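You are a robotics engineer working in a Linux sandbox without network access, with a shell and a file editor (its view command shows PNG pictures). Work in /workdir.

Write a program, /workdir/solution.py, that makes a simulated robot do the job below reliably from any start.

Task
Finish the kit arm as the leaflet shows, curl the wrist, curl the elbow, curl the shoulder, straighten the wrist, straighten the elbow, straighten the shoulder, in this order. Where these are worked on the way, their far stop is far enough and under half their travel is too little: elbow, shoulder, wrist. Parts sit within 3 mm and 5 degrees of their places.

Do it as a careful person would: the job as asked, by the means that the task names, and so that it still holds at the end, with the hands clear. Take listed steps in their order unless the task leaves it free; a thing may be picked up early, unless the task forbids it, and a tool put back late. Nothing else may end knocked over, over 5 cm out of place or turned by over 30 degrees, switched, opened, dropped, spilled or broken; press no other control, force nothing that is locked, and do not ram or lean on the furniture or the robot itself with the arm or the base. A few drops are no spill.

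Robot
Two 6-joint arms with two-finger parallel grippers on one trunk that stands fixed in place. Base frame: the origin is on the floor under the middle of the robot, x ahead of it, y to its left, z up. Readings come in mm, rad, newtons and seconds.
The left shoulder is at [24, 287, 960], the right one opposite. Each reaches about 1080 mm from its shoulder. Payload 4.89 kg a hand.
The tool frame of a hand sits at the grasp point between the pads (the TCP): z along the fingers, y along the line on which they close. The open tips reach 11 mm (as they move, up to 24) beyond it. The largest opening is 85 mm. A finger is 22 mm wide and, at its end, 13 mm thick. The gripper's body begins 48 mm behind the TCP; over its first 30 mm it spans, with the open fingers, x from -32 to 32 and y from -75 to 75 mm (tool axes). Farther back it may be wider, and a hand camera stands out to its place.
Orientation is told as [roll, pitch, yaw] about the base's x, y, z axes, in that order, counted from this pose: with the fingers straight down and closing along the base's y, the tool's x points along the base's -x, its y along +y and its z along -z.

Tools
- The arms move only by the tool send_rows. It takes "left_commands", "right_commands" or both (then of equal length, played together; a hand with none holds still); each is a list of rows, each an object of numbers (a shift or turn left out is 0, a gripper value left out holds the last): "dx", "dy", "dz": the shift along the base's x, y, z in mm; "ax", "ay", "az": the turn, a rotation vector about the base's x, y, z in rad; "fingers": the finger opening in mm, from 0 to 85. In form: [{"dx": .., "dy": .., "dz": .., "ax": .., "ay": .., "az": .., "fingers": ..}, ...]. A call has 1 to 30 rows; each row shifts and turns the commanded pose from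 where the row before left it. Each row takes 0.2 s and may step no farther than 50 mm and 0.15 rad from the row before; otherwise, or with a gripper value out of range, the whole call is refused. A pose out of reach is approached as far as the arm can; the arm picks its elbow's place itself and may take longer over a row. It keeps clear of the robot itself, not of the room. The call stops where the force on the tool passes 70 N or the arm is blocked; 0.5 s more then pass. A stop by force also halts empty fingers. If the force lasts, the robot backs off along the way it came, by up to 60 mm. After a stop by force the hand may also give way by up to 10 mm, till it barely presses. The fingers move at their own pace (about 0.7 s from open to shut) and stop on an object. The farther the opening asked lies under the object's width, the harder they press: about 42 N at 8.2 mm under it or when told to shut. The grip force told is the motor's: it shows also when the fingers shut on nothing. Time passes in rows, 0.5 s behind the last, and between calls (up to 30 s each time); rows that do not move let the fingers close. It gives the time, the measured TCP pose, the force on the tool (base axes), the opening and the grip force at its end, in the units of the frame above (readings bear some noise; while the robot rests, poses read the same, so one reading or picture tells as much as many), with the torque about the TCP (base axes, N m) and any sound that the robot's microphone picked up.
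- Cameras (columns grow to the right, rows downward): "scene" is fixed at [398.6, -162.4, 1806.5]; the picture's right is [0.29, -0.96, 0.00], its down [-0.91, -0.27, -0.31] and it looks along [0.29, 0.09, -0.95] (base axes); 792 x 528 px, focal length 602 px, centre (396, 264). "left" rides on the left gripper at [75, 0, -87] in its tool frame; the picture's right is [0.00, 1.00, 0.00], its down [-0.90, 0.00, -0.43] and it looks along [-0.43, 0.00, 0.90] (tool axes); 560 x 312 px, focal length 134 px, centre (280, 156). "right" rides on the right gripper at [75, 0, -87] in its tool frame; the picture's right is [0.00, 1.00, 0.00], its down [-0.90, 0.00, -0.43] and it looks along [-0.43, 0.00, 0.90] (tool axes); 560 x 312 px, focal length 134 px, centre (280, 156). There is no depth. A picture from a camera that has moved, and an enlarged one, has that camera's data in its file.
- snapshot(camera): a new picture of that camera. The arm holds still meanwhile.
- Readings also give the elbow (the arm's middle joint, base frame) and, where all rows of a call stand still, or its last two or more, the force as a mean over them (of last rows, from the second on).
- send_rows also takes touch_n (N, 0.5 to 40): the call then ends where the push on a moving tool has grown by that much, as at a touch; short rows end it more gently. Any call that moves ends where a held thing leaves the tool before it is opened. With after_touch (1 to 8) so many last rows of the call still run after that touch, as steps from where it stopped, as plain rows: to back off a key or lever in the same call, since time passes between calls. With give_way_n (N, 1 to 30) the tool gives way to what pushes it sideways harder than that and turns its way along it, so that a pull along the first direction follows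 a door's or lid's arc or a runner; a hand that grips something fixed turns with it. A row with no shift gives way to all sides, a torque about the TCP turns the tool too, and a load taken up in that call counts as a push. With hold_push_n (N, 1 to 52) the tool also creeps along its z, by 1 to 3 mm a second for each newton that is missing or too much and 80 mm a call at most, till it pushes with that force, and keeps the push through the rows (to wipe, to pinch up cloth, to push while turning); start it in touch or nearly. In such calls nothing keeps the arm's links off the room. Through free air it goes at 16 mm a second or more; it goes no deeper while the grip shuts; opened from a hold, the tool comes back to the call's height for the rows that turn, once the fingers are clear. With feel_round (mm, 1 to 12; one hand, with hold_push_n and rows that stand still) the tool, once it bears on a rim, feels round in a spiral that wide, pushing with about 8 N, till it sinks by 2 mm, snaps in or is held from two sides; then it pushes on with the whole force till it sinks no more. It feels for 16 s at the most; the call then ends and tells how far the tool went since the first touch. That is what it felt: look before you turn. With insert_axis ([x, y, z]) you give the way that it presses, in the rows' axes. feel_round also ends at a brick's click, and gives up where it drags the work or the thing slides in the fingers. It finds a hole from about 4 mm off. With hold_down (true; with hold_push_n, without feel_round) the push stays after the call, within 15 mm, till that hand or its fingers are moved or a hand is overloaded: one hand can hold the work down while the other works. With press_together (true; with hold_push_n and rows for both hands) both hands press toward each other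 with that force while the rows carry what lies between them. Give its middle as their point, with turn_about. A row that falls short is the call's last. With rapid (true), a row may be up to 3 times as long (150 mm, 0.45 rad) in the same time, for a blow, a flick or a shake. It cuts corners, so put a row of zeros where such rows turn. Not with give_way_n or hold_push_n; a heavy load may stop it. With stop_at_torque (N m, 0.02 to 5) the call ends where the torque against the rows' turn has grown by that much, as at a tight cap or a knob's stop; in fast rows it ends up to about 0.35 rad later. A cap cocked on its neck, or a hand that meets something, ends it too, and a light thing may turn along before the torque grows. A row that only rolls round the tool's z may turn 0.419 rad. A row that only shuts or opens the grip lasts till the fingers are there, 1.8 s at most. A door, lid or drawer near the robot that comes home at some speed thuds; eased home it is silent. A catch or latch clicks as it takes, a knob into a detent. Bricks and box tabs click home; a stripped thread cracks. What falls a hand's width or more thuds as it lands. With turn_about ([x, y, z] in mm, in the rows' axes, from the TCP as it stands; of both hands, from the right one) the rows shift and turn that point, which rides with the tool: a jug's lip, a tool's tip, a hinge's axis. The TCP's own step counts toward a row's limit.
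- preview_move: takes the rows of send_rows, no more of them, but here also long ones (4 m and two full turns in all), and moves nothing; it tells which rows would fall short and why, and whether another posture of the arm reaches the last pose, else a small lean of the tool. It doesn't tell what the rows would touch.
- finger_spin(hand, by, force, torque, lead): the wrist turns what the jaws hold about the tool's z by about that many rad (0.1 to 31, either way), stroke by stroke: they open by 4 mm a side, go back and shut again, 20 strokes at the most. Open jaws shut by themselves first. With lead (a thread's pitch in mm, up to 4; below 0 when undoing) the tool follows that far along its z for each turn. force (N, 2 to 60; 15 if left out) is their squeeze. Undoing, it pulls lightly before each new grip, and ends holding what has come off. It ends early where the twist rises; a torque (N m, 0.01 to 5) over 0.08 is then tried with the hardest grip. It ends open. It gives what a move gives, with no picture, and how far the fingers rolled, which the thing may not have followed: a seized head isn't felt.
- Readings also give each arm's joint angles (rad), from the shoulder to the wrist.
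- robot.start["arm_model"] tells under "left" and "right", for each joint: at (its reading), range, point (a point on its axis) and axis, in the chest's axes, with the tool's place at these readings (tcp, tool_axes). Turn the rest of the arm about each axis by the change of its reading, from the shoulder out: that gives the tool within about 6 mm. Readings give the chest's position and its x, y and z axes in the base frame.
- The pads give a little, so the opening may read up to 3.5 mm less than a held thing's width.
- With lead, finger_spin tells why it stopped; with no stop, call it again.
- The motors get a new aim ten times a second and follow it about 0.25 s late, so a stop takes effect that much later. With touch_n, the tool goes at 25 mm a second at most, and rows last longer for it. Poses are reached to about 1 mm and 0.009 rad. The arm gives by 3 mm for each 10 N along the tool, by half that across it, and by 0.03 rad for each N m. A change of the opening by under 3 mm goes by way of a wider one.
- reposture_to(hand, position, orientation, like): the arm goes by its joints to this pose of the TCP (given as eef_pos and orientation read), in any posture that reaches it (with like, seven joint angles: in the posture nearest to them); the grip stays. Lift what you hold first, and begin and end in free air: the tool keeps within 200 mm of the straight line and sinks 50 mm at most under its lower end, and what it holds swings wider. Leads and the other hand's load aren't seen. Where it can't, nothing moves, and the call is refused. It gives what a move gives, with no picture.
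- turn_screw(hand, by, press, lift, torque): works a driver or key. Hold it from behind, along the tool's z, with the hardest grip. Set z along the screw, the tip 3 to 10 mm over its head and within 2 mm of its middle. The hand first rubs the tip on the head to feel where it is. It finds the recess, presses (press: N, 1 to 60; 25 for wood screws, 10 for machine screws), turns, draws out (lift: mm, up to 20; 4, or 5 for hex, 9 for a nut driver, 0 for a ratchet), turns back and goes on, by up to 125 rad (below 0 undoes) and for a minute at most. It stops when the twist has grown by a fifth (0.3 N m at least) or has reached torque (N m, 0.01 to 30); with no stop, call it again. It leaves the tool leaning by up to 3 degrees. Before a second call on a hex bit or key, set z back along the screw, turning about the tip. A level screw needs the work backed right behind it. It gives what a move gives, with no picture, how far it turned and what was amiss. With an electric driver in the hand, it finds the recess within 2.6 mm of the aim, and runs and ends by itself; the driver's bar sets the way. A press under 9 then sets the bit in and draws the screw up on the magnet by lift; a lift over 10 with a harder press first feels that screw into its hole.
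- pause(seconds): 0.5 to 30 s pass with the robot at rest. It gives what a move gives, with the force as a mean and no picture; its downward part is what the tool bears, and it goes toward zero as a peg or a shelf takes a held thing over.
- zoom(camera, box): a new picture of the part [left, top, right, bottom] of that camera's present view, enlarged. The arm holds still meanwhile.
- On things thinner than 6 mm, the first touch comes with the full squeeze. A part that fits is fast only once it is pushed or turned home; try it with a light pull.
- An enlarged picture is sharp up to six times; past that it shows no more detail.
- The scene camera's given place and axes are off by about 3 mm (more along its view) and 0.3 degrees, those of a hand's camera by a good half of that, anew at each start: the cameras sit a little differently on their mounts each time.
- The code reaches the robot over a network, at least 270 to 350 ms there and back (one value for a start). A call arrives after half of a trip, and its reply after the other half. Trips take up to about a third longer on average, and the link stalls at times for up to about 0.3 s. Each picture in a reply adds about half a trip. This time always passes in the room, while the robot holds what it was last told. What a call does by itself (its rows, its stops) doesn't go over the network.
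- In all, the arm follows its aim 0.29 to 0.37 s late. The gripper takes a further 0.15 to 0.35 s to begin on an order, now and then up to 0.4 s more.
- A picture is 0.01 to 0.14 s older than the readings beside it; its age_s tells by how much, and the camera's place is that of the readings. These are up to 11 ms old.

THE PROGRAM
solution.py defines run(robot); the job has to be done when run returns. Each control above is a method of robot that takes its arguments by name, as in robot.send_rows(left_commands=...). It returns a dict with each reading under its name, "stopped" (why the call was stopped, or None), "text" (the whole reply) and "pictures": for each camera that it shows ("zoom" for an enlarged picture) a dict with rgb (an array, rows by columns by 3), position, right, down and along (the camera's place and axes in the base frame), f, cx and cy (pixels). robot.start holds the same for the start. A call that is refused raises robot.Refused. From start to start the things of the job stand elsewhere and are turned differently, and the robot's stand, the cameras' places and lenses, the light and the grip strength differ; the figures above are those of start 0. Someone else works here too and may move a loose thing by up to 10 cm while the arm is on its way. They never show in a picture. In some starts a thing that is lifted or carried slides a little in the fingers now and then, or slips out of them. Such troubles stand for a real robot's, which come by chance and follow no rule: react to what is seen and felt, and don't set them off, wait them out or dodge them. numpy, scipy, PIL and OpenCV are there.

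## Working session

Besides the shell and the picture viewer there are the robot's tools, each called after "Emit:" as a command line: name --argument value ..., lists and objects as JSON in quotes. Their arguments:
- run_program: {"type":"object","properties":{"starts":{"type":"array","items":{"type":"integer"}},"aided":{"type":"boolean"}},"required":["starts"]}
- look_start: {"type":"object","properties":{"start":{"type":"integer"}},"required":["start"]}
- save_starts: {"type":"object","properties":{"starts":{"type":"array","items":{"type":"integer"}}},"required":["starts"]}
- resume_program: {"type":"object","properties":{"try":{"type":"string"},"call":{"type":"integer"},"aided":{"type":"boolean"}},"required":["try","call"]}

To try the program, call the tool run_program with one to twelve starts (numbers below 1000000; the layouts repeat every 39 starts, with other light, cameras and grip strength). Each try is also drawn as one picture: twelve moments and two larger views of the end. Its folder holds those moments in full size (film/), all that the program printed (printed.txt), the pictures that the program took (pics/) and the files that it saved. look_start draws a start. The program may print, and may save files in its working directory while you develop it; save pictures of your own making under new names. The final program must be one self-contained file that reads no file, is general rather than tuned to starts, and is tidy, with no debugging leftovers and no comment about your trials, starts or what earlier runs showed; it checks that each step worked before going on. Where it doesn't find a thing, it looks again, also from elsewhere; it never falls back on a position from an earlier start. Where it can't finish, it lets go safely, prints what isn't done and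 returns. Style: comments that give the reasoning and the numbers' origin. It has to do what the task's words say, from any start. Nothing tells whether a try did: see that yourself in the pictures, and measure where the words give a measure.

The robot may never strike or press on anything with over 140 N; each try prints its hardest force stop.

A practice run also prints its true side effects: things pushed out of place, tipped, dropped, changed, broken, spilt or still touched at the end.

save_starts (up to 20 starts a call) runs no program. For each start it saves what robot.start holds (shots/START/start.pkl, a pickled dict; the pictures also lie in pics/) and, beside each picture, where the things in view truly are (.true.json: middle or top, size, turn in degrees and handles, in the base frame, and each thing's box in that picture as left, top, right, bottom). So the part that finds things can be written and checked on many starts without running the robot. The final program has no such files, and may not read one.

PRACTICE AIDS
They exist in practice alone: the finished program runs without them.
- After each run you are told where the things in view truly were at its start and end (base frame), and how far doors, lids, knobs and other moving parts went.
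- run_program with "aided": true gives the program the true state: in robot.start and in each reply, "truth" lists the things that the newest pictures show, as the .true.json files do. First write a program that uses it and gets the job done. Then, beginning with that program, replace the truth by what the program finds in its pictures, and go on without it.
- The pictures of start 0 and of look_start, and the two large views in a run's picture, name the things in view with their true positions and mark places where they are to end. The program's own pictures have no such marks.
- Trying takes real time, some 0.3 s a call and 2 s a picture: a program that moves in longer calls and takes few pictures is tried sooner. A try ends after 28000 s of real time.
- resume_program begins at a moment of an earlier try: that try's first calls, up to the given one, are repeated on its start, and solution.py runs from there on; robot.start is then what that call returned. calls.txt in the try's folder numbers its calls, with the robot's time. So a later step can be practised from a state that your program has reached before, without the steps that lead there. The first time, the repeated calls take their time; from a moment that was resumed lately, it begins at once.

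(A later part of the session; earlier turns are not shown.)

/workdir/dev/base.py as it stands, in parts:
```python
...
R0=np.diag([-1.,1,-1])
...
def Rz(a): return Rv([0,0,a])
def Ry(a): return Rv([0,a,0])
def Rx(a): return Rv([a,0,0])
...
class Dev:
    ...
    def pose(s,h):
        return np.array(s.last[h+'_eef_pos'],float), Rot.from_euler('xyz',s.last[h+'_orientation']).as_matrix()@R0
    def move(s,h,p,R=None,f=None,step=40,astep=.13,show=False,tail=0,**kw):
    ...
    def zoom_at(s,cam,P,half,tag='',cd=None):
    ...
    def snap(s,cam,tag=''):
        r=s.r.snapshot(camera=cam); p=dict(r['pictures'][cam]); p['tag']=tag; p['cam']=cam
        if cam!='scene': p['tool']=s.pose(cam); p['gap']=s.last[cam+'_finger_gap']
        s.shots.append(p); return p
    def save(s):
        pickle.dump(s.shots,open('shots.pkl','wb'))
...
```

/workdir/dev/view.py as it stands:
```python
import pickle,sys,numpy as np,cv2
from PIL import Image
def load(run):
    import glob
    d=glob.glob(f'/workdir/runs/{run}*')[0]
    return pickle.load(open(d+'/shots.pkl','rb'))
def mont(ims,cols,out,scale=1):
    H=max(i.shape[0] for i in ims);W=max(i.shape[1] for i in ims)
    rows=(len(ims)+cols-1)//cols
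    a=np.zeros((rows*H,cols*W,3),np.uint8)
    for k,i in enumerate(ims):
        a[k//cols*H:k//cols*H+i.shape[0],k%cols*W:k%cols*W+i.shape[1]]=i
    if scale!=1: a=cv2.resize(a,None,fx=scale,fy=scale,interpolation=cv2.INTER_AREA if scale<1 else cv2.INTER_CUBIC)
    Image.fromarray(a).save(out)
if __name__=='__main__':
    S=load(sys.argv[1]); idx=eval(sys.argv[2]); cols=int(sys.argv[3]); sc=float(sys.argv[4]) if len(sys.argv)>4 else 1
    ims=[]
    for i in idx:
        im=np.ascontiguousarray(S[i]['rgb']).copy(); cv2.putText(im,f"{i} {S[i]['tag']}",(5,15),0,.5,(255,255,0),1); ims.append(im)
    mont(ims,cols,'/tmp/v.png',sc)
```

View /tmp/v1.png

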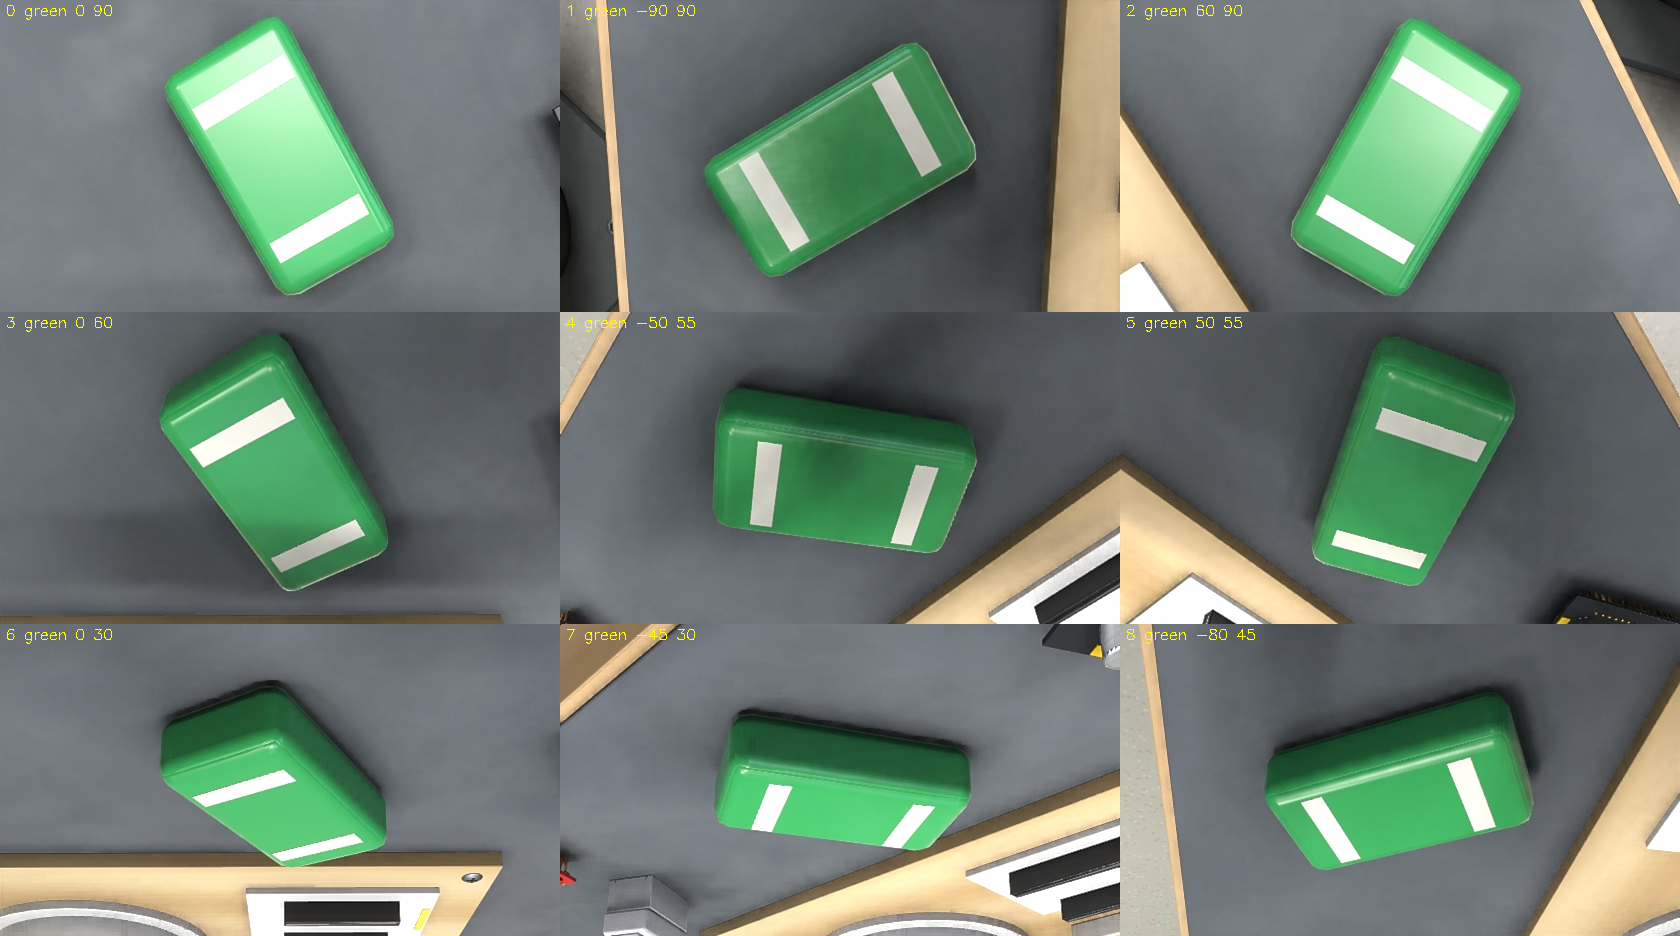

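View /tmp/v2.png

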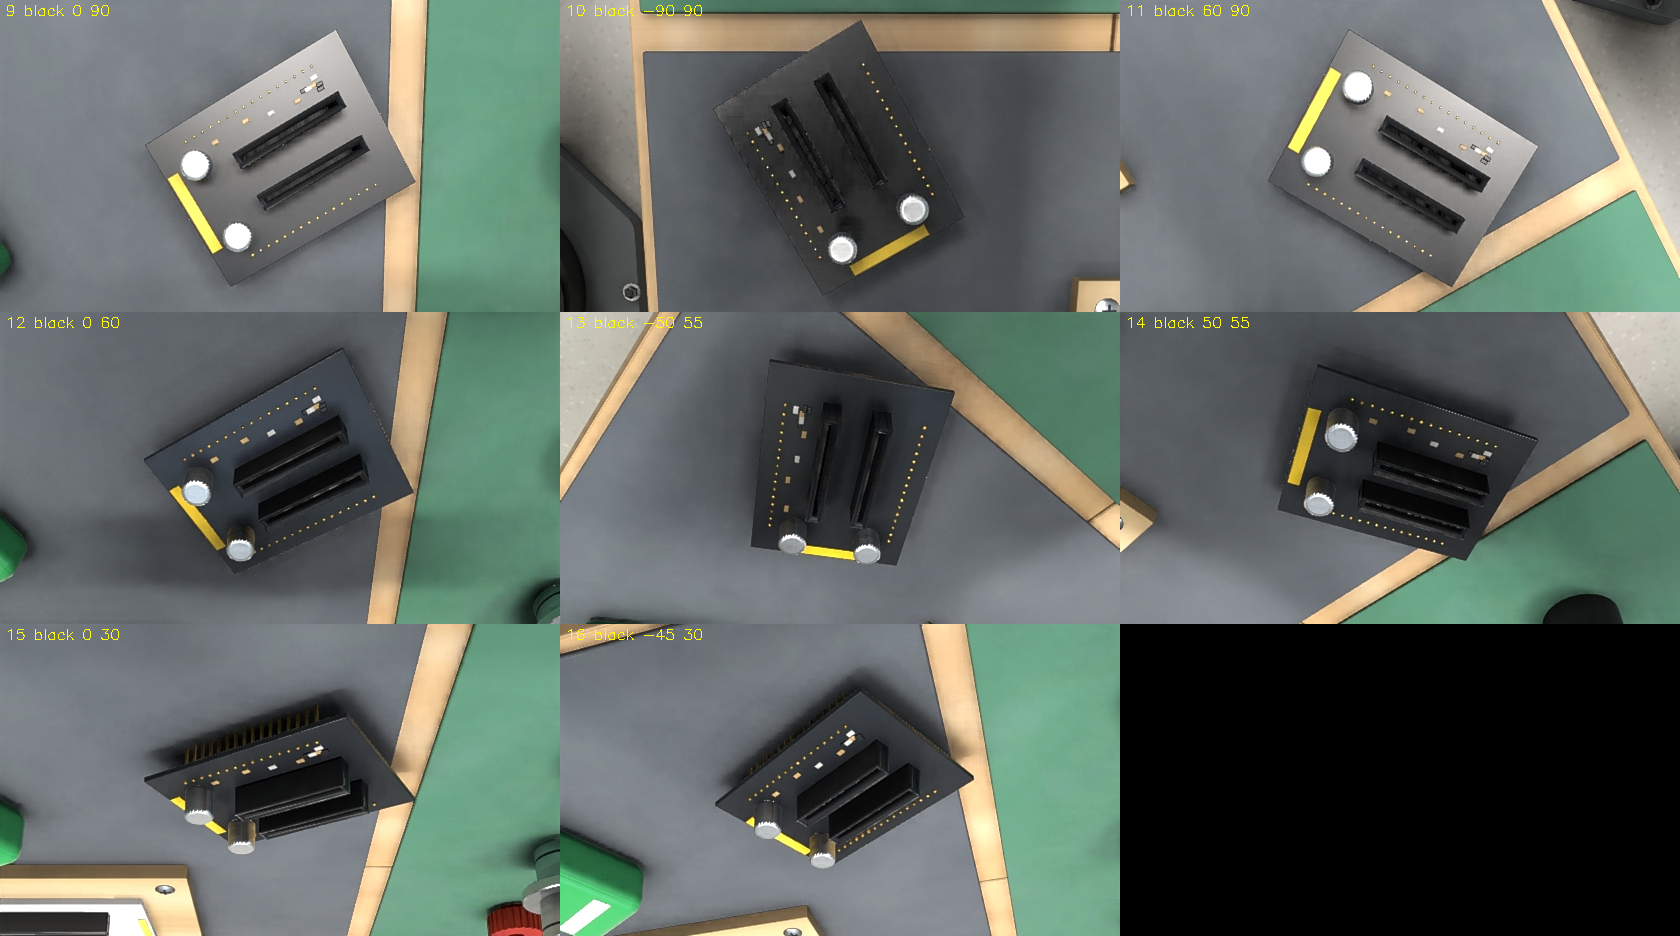

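View /tmp/v3.png

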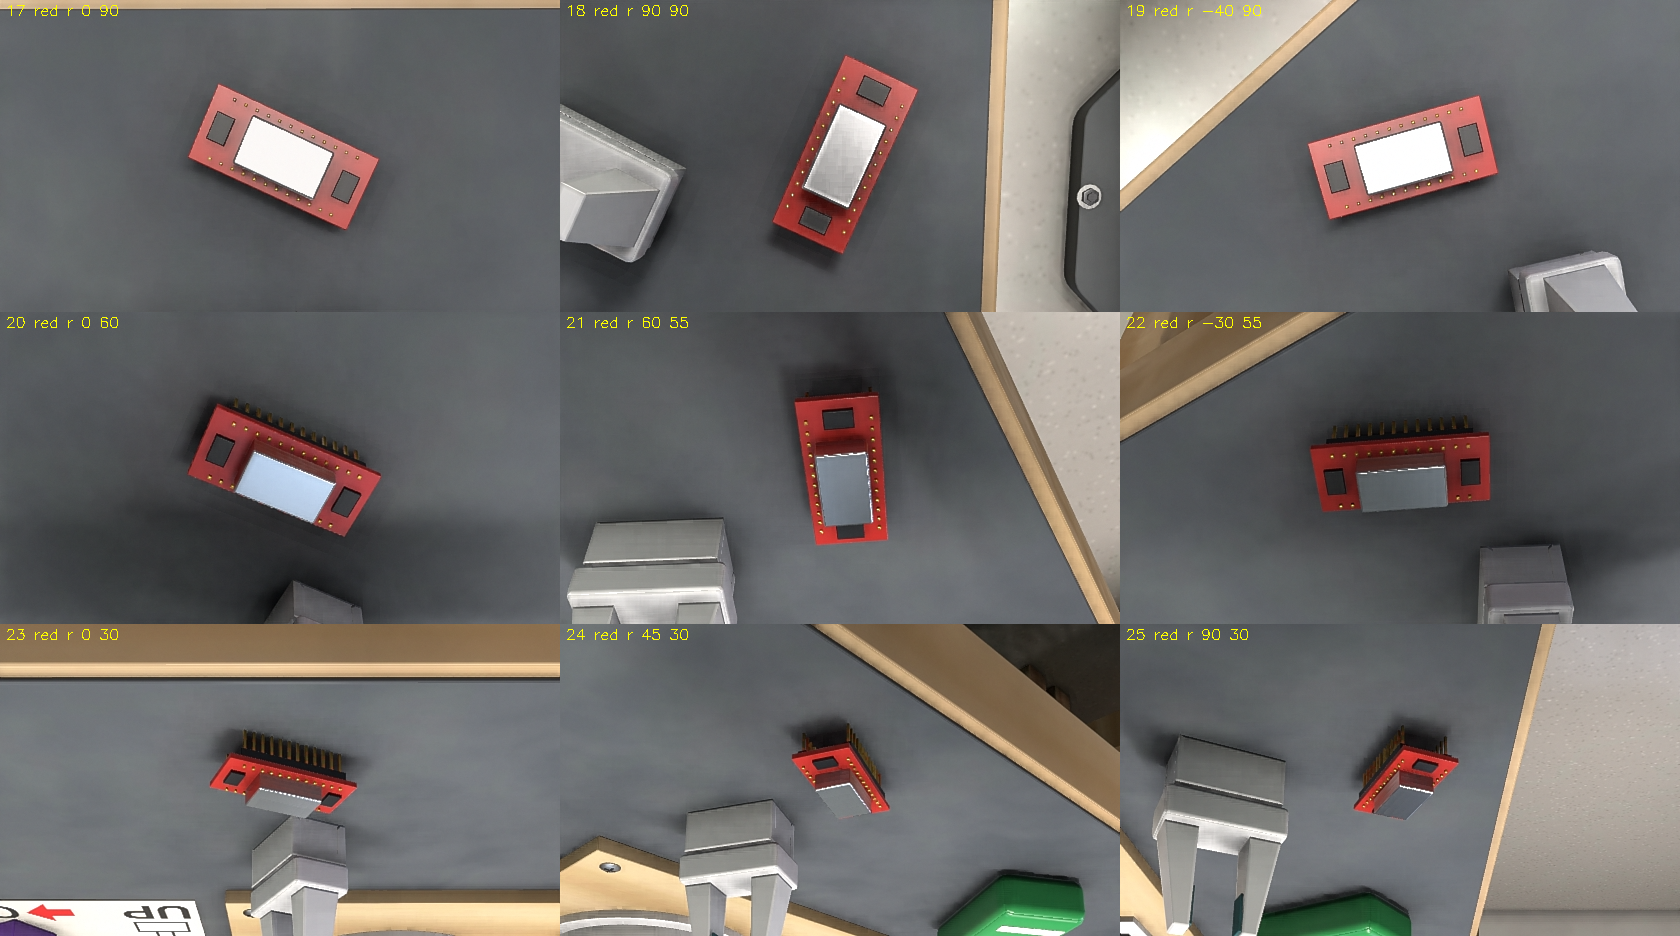

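View /tmp/v4.png

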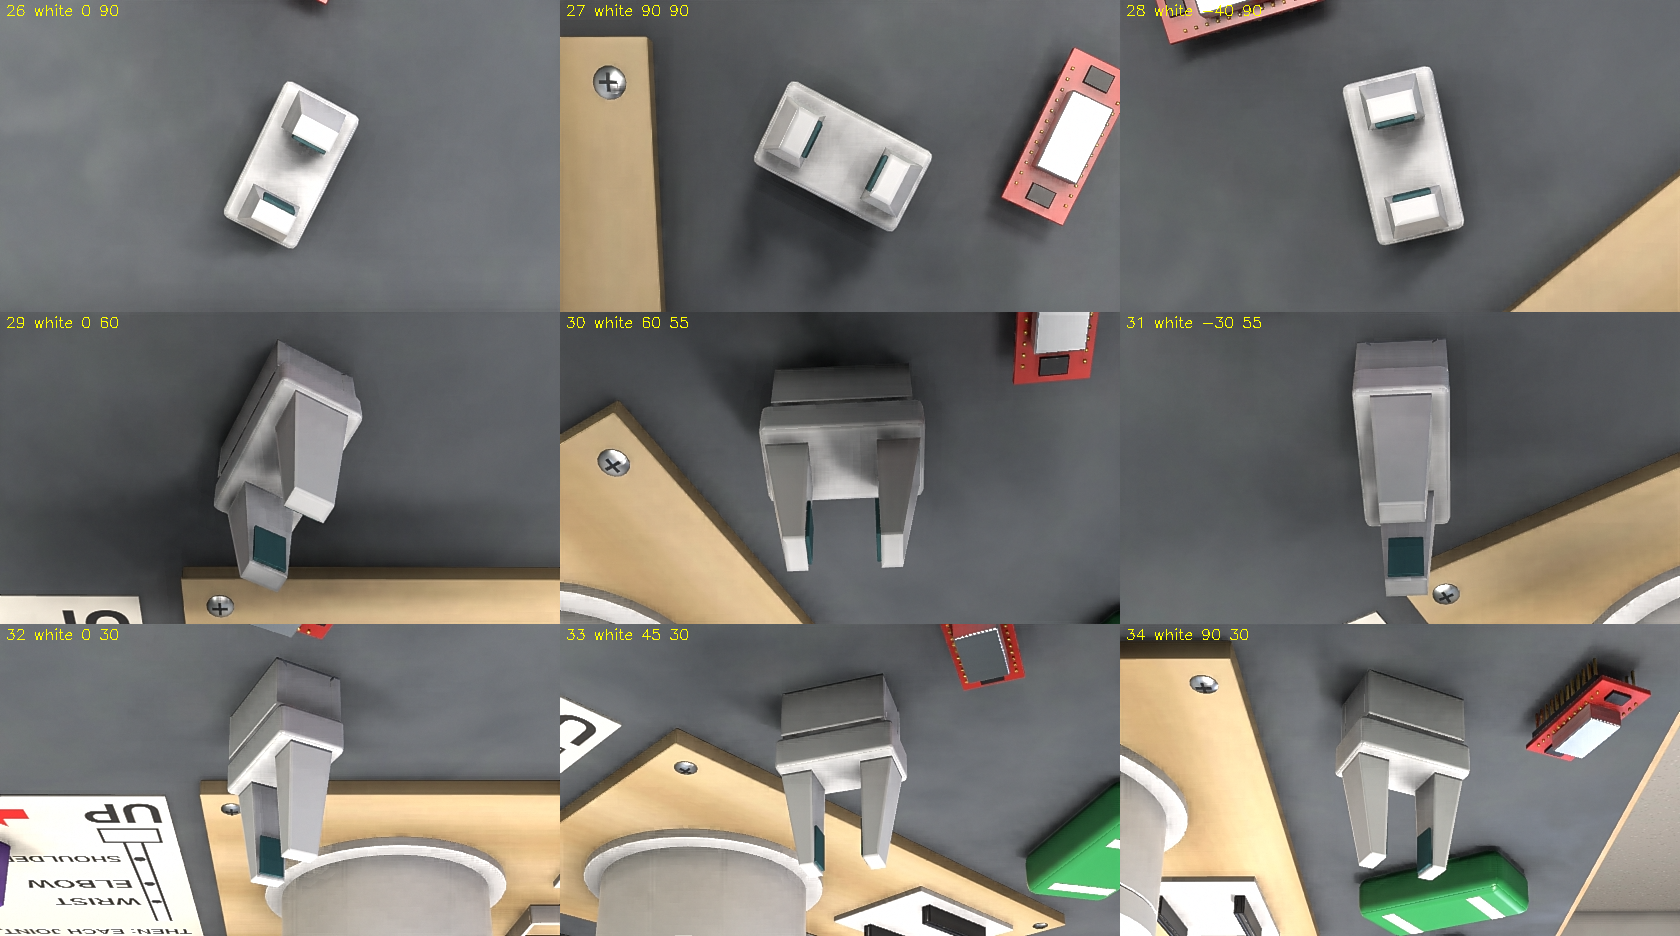

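View /tmp/v5.png

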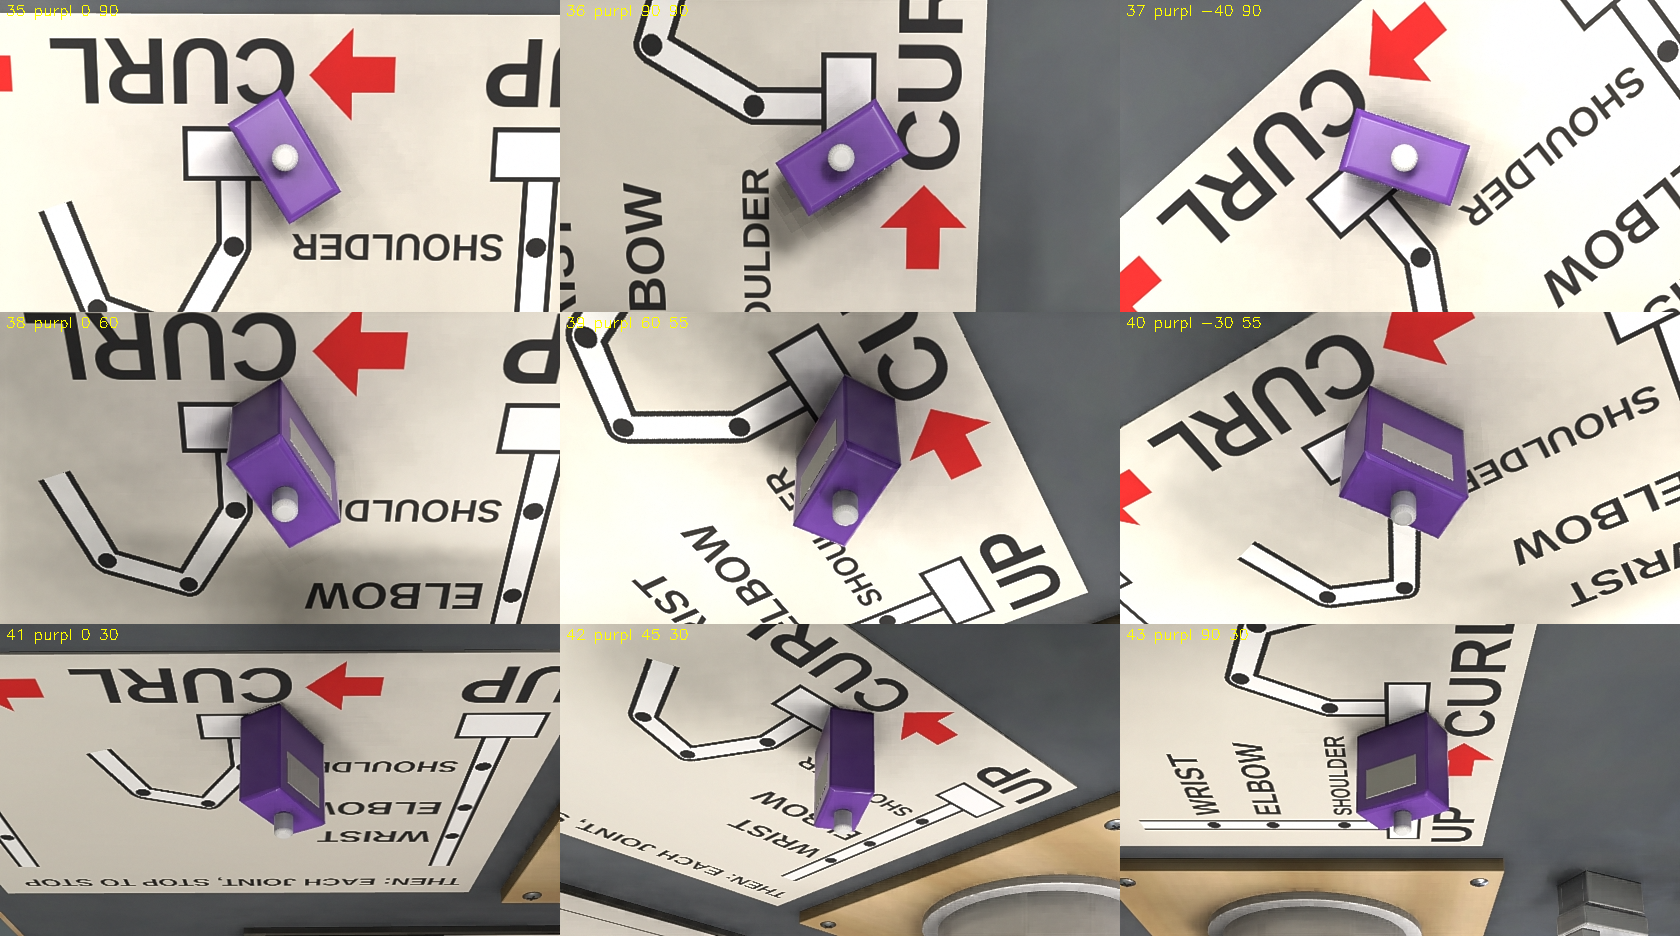

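```bash
cd /workdir/dev; cat > e3.py <<'E'
def lookp(P,dist,az,el,up=12):
    pit=(90-el)+up-25.5
    R=Rz(az*D)@Ry(-pit*D)@R0
    v=np.array([math.cos(az*D)*math.cos(el*D),math.sin(az*D)*math.cos(el*D),-math.sin(el*D)])
    return np.array(P)-dist*v-R@[75,0,-87],R
def run(robot):
    d=Dev(robot); K=np.array([658,0,742.])
    d.move('right',[350,-600,1200],R0)
    h='left'
    C=K+[0,0,268]
    for az,el,dist in [(0,90,190),(-90,90,190),(60,90,190),(0,60,190),(-60,60,190),(50,55,190),(0,35,200),(-45,30,200),(-80,35,200),(0,10,220)]:
        p,R=lookp(C,dist,az,el)
        d.move(h,[p[0],p[1],max(p[2],1130)],R); d.move(h,p,R,tail=3)
        d.zoom_at(h,C,25,f'cup {az} {el}')
        d.move(h,[p[0],p[1],max(p[2],1130)],R)
    for az,el,dist,z in [(0,15,300,200),(0,20,300,110),(-40,20,300,200),(-40,25,300,110),(-70,25,300,200),(-70,35,300,110)]:
        p,R=lookp(K+[0,0,z],dist,az,el)
        d.move(h,[p[0],p[1],max(p[2],1130)],R); d.move(h,p,R,tail=3)
        d.zoom_at(h,K+[0,0,z],85,f'arm {az} {el}')
        d.snap(h,f'wide {az} {el}')
        d.move(h,[p[0],p[1],max(p[2],1130)],R)
    # own fingers and gripper
    d.move(h,[450,100,1150],R0,tail=3)
    for g in [85,60,37,16,0]:
        d.move(h,[450,100,1150],R0,f=g,tail=6)
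        p,R=d.pose(h)
        d.zoom_at(h,p,40,f'fingers {g}')
    for R in [Ry(-80*D)@R0, Rx(90*D)@Ry(-80*D)@R0, Rx(-90*D)@Ry(-80*D)@R0]:
        d.move(h,[600,0,1250],R,f=85,tail=3)
        p,R=d.pose(h)
        s=d.zoom_at('scene',p+R@[0,0,-110],150,'hand'); s['tool']=d.pose(h); s['gap']=85
    d.save()
E
cat base.py e3.py > ../solution.py
```

```text
(no output)
```

Emit:
run_program --starts '[12]' --aided true

```text
start 12: the program ran to its end; ended at 147 s after 88 calls; force stops 0; side effects: none; picture: runs/006_start12/film.png
truly, at the start (base frame, mm): green battery pack middle [517.0, 83.0, 751.0], turned -150.0 degrees; black servo board middle [508.0, 194.0, 751.0], turned 120.0 degrees; red receiver stick middle [483.0, -47.0, 750.0], turned 65.0 degrees; purple claw servo middle [619.0, -159.0, 759.0], turned 32.0 degrees; white claw middle [534.0, -43.0, 768.0], turned -27.0 degrees; wrist middle [658.0, 0.0, 997.0], turned to 0.0 degrees (shut 0.0, open 50.0); elbow middle [658.0, 0.0, 948.0], turned to 0.0 degrees (shut 0.0, open 80.0); shoulder middle [658.0, 0.0, 872.0], turned to 0.0 degrees (shut 0.0, open 30.0); flanged rod bearing middle [563.0, 291.0, 760.0], turned -90.0 degrees; black bump stop middle [503.0, 291.0, 750.0], turned -90.0 degrees; flanged rod bearing middle [563.0, 353.0, 760.0], turned -90.0 degrees; black bump stop middle [503.0, 353.0, 750.0], turned -90.0 degrees
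truly, at the end (base frame, mm): green battery pack middle [517.0, 83.0, 751.0], turned -150.0 degrees; black servo board middle [508.0, 194.0, 751.0], turned 120.0 degrees; red receiver stick middle [483.0, -47.0, 750.0], turned 65.0 degrees; purple claw servo middle [619.0, -159.0, 759.0], turned 32.0 degrees; white claw middle [534.0, -43.0, 768.0], turned -27.0 degrees; wrist middle [658.0, 0.0, 997.0], turned to 0.0 degrees (shut 0.0, open 50.0); elbow middle [658.0, 0.0, 948.0], turned to 0.0 degrees (shut 0.0, open 80.0); shoulder middle [658.0, 0.0, 872.0], turned to 0.0 degrees (shut 0.0, open 30.0)
truly, parts that move: wrist turns from 0 (shut) to 50 (open) degrees: 0 at the start, 0 to 0 on the way, 0 at the end; elbow turns from 0 (shut) to 80 (open) degrees: 0 at the start, 0 to 0 on the way, 0 at the end; shoulder turns from 0 (shut) to 30 (open) degrees: 0 at the start, 0 to 0 on the way, 0 at the end
.1 ] [ 0.0058 -0.0008  0.0026] F [-0.3, 0.1, -0.2] gap 85.4 t 87.8 None []
move left [ 529.3  108.  1059.1] err [-0.63  2.23 -0.13] [-0.0023 -0.0045  0.0038] F [-0.1, 0.5, 0.3] gap 85.4 t 89.9 None []
move left [ 529.3  108.  1130. ] err [ 1.77 -0.57 -1.9 ] [ 0.0012  0.0057 -0.006 ] F [-0.5, 0.1, -0.6] gap 85.4 t 92.3 None []
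move left [ 537.6  101.  1130. ] err [-0.54 -1.29  0.2 ] [-0.002  -0.0024  0.0021] F [0.2, -0.4, -1.0] gap 85.4 t 93.5 None []
move left [537.6 101.  983.3] err [-3.44 -1.99  1.28] [ 0.0013 -0.0013 -0.0025] F [0.8, -0.3, -0.2] gap 85.4 t 96.0 None []
move left [ 537.6  101.  1130. ] err [ 0.46  1.51 -2.5 ] [ 0.0021  0.0006 -0.0033] F [-0.2, 0.9, 0.0] gap 85.4 t 98.8 None []
move left [ 604.3  147.6 1130. ] err [-0.46 -0.44  3.3 ] [-0.009  -0.002   0.0022] F [-0.2, 1.3, -1.1] gap 85.4 t 100.9 None []
move left [ 604.3  147.6 1073.3] err [ 1.84  0.46 -0.82] [0.0041 0.0028 0.0022] F [-0.2, -0.2, 0.4] gap 85.4 t 102.9 None []
move left [ 604.3  147.6 1130. ] err [1.74 1.16 0.7 ] [0.006  0.0035 0.0022] F [0.5, -0.2, 0.5] gap 85.4 t 105.4 None []
move left [ 612.9  124.  1130. ] err [ 0.12  0.33 -1.7 ] [-0.0082 -0.003  -0.0033] F [-0.6, -0.3, 0.0] gap 85.4 t 106.8 None []
move left [ 612.9  124.  1008.6] err [0.72 0.43 3.19] [-0.0006 -0.0002 -0.0033] F [0.2, 0.6, -0.1] gap 85.4 t 109.1 None []
move left [ 612.9  124.  1130. ] err [ 0.12 -1.97 -1.  ] [0.0078 0.0029 0.0057] F [0.3, 0.0, -0.2] gap 85.4 t 111.7 None []
move left [ 450  100 1150] err [-2.9  0.5  0.2] [-0.002 -0.003 -0.   ] F [-0.7, -1.0, -0.3] gap 85.4 t 115.6 None []
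move left [ 450  100 1150] err [ 0.1  0.1 -1. ] [-0.002 -0.003 -0.   ] F [0.1, 0.5, -0.6] gap 85.4 t 118.1 None []
move left [ 450  100 1150] err [ 0.2 -0.1  0.5] [-0.002 -0.003 -0.   ] F [-0.6, -0.9, 0.6] gap 60.4 t 121.1 None []
move left [ 450  100 1150] err [ 0.3 -0.1  0.5] [ 0.005  0.009 -0.   ] F [0.4, 0.2, 0.1] gap 37.4 t 124.0 None []
move left [ 450  100 1150] err [-0.2 -0.3 -0.8] [ 0.    -0.004  0.   ] F [-0.1, -0.3, -1.0] gap 16.4 t 127.0 None []
move left [ 450  100 1150] err [-0.4 -0.1  0.2] [ 0.    -0.004  0.   ] F [-0.4, 0.5, -0.4] gap 0.0 t 130.0 None []
move left [ 600    0 1250] err [ 1.5 -1.1 -0.5] [0.     0.0033 0.    ] F [0.6, 0.2, 0.1] gap 85.3 t 134.3 None []
move left [ 600    0 1250] err [-0.7  1.9 -0.4] [-0.0023  0.0014 -0.0017] F [0.0, -0.4, -0.4] gap 85.3 t 139.1 None []
move left [ 600    0 1250] err [ 0.1 -1.4 -0.9] [ 0.0052  0.0009 -0.0023] F [0.2, 0.2, -0.5] gap 85.3 t 146.3 None []
```

```bash
cd /workdir; grep -v " None \[\]" runs/006_start12/printed.txt; python3 dev/view.py 006 "range(0,10)" 3 1; cp /tmp/v.png /tmp/v1.png; python3 dev/view.py 006 "range(10,22)" 3 1;  cp /tmp/v.png /tmp/v2.png; python3 dev/view.py 006 "range(22,27)" 3 1;  cp /tmp/v.png /tmp/v3.png; python3 dev/view.py 006 "range(27,30)" 2 1;  cp /tmp/v.png /tmp/v4.png
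```

```text
(no output)
```

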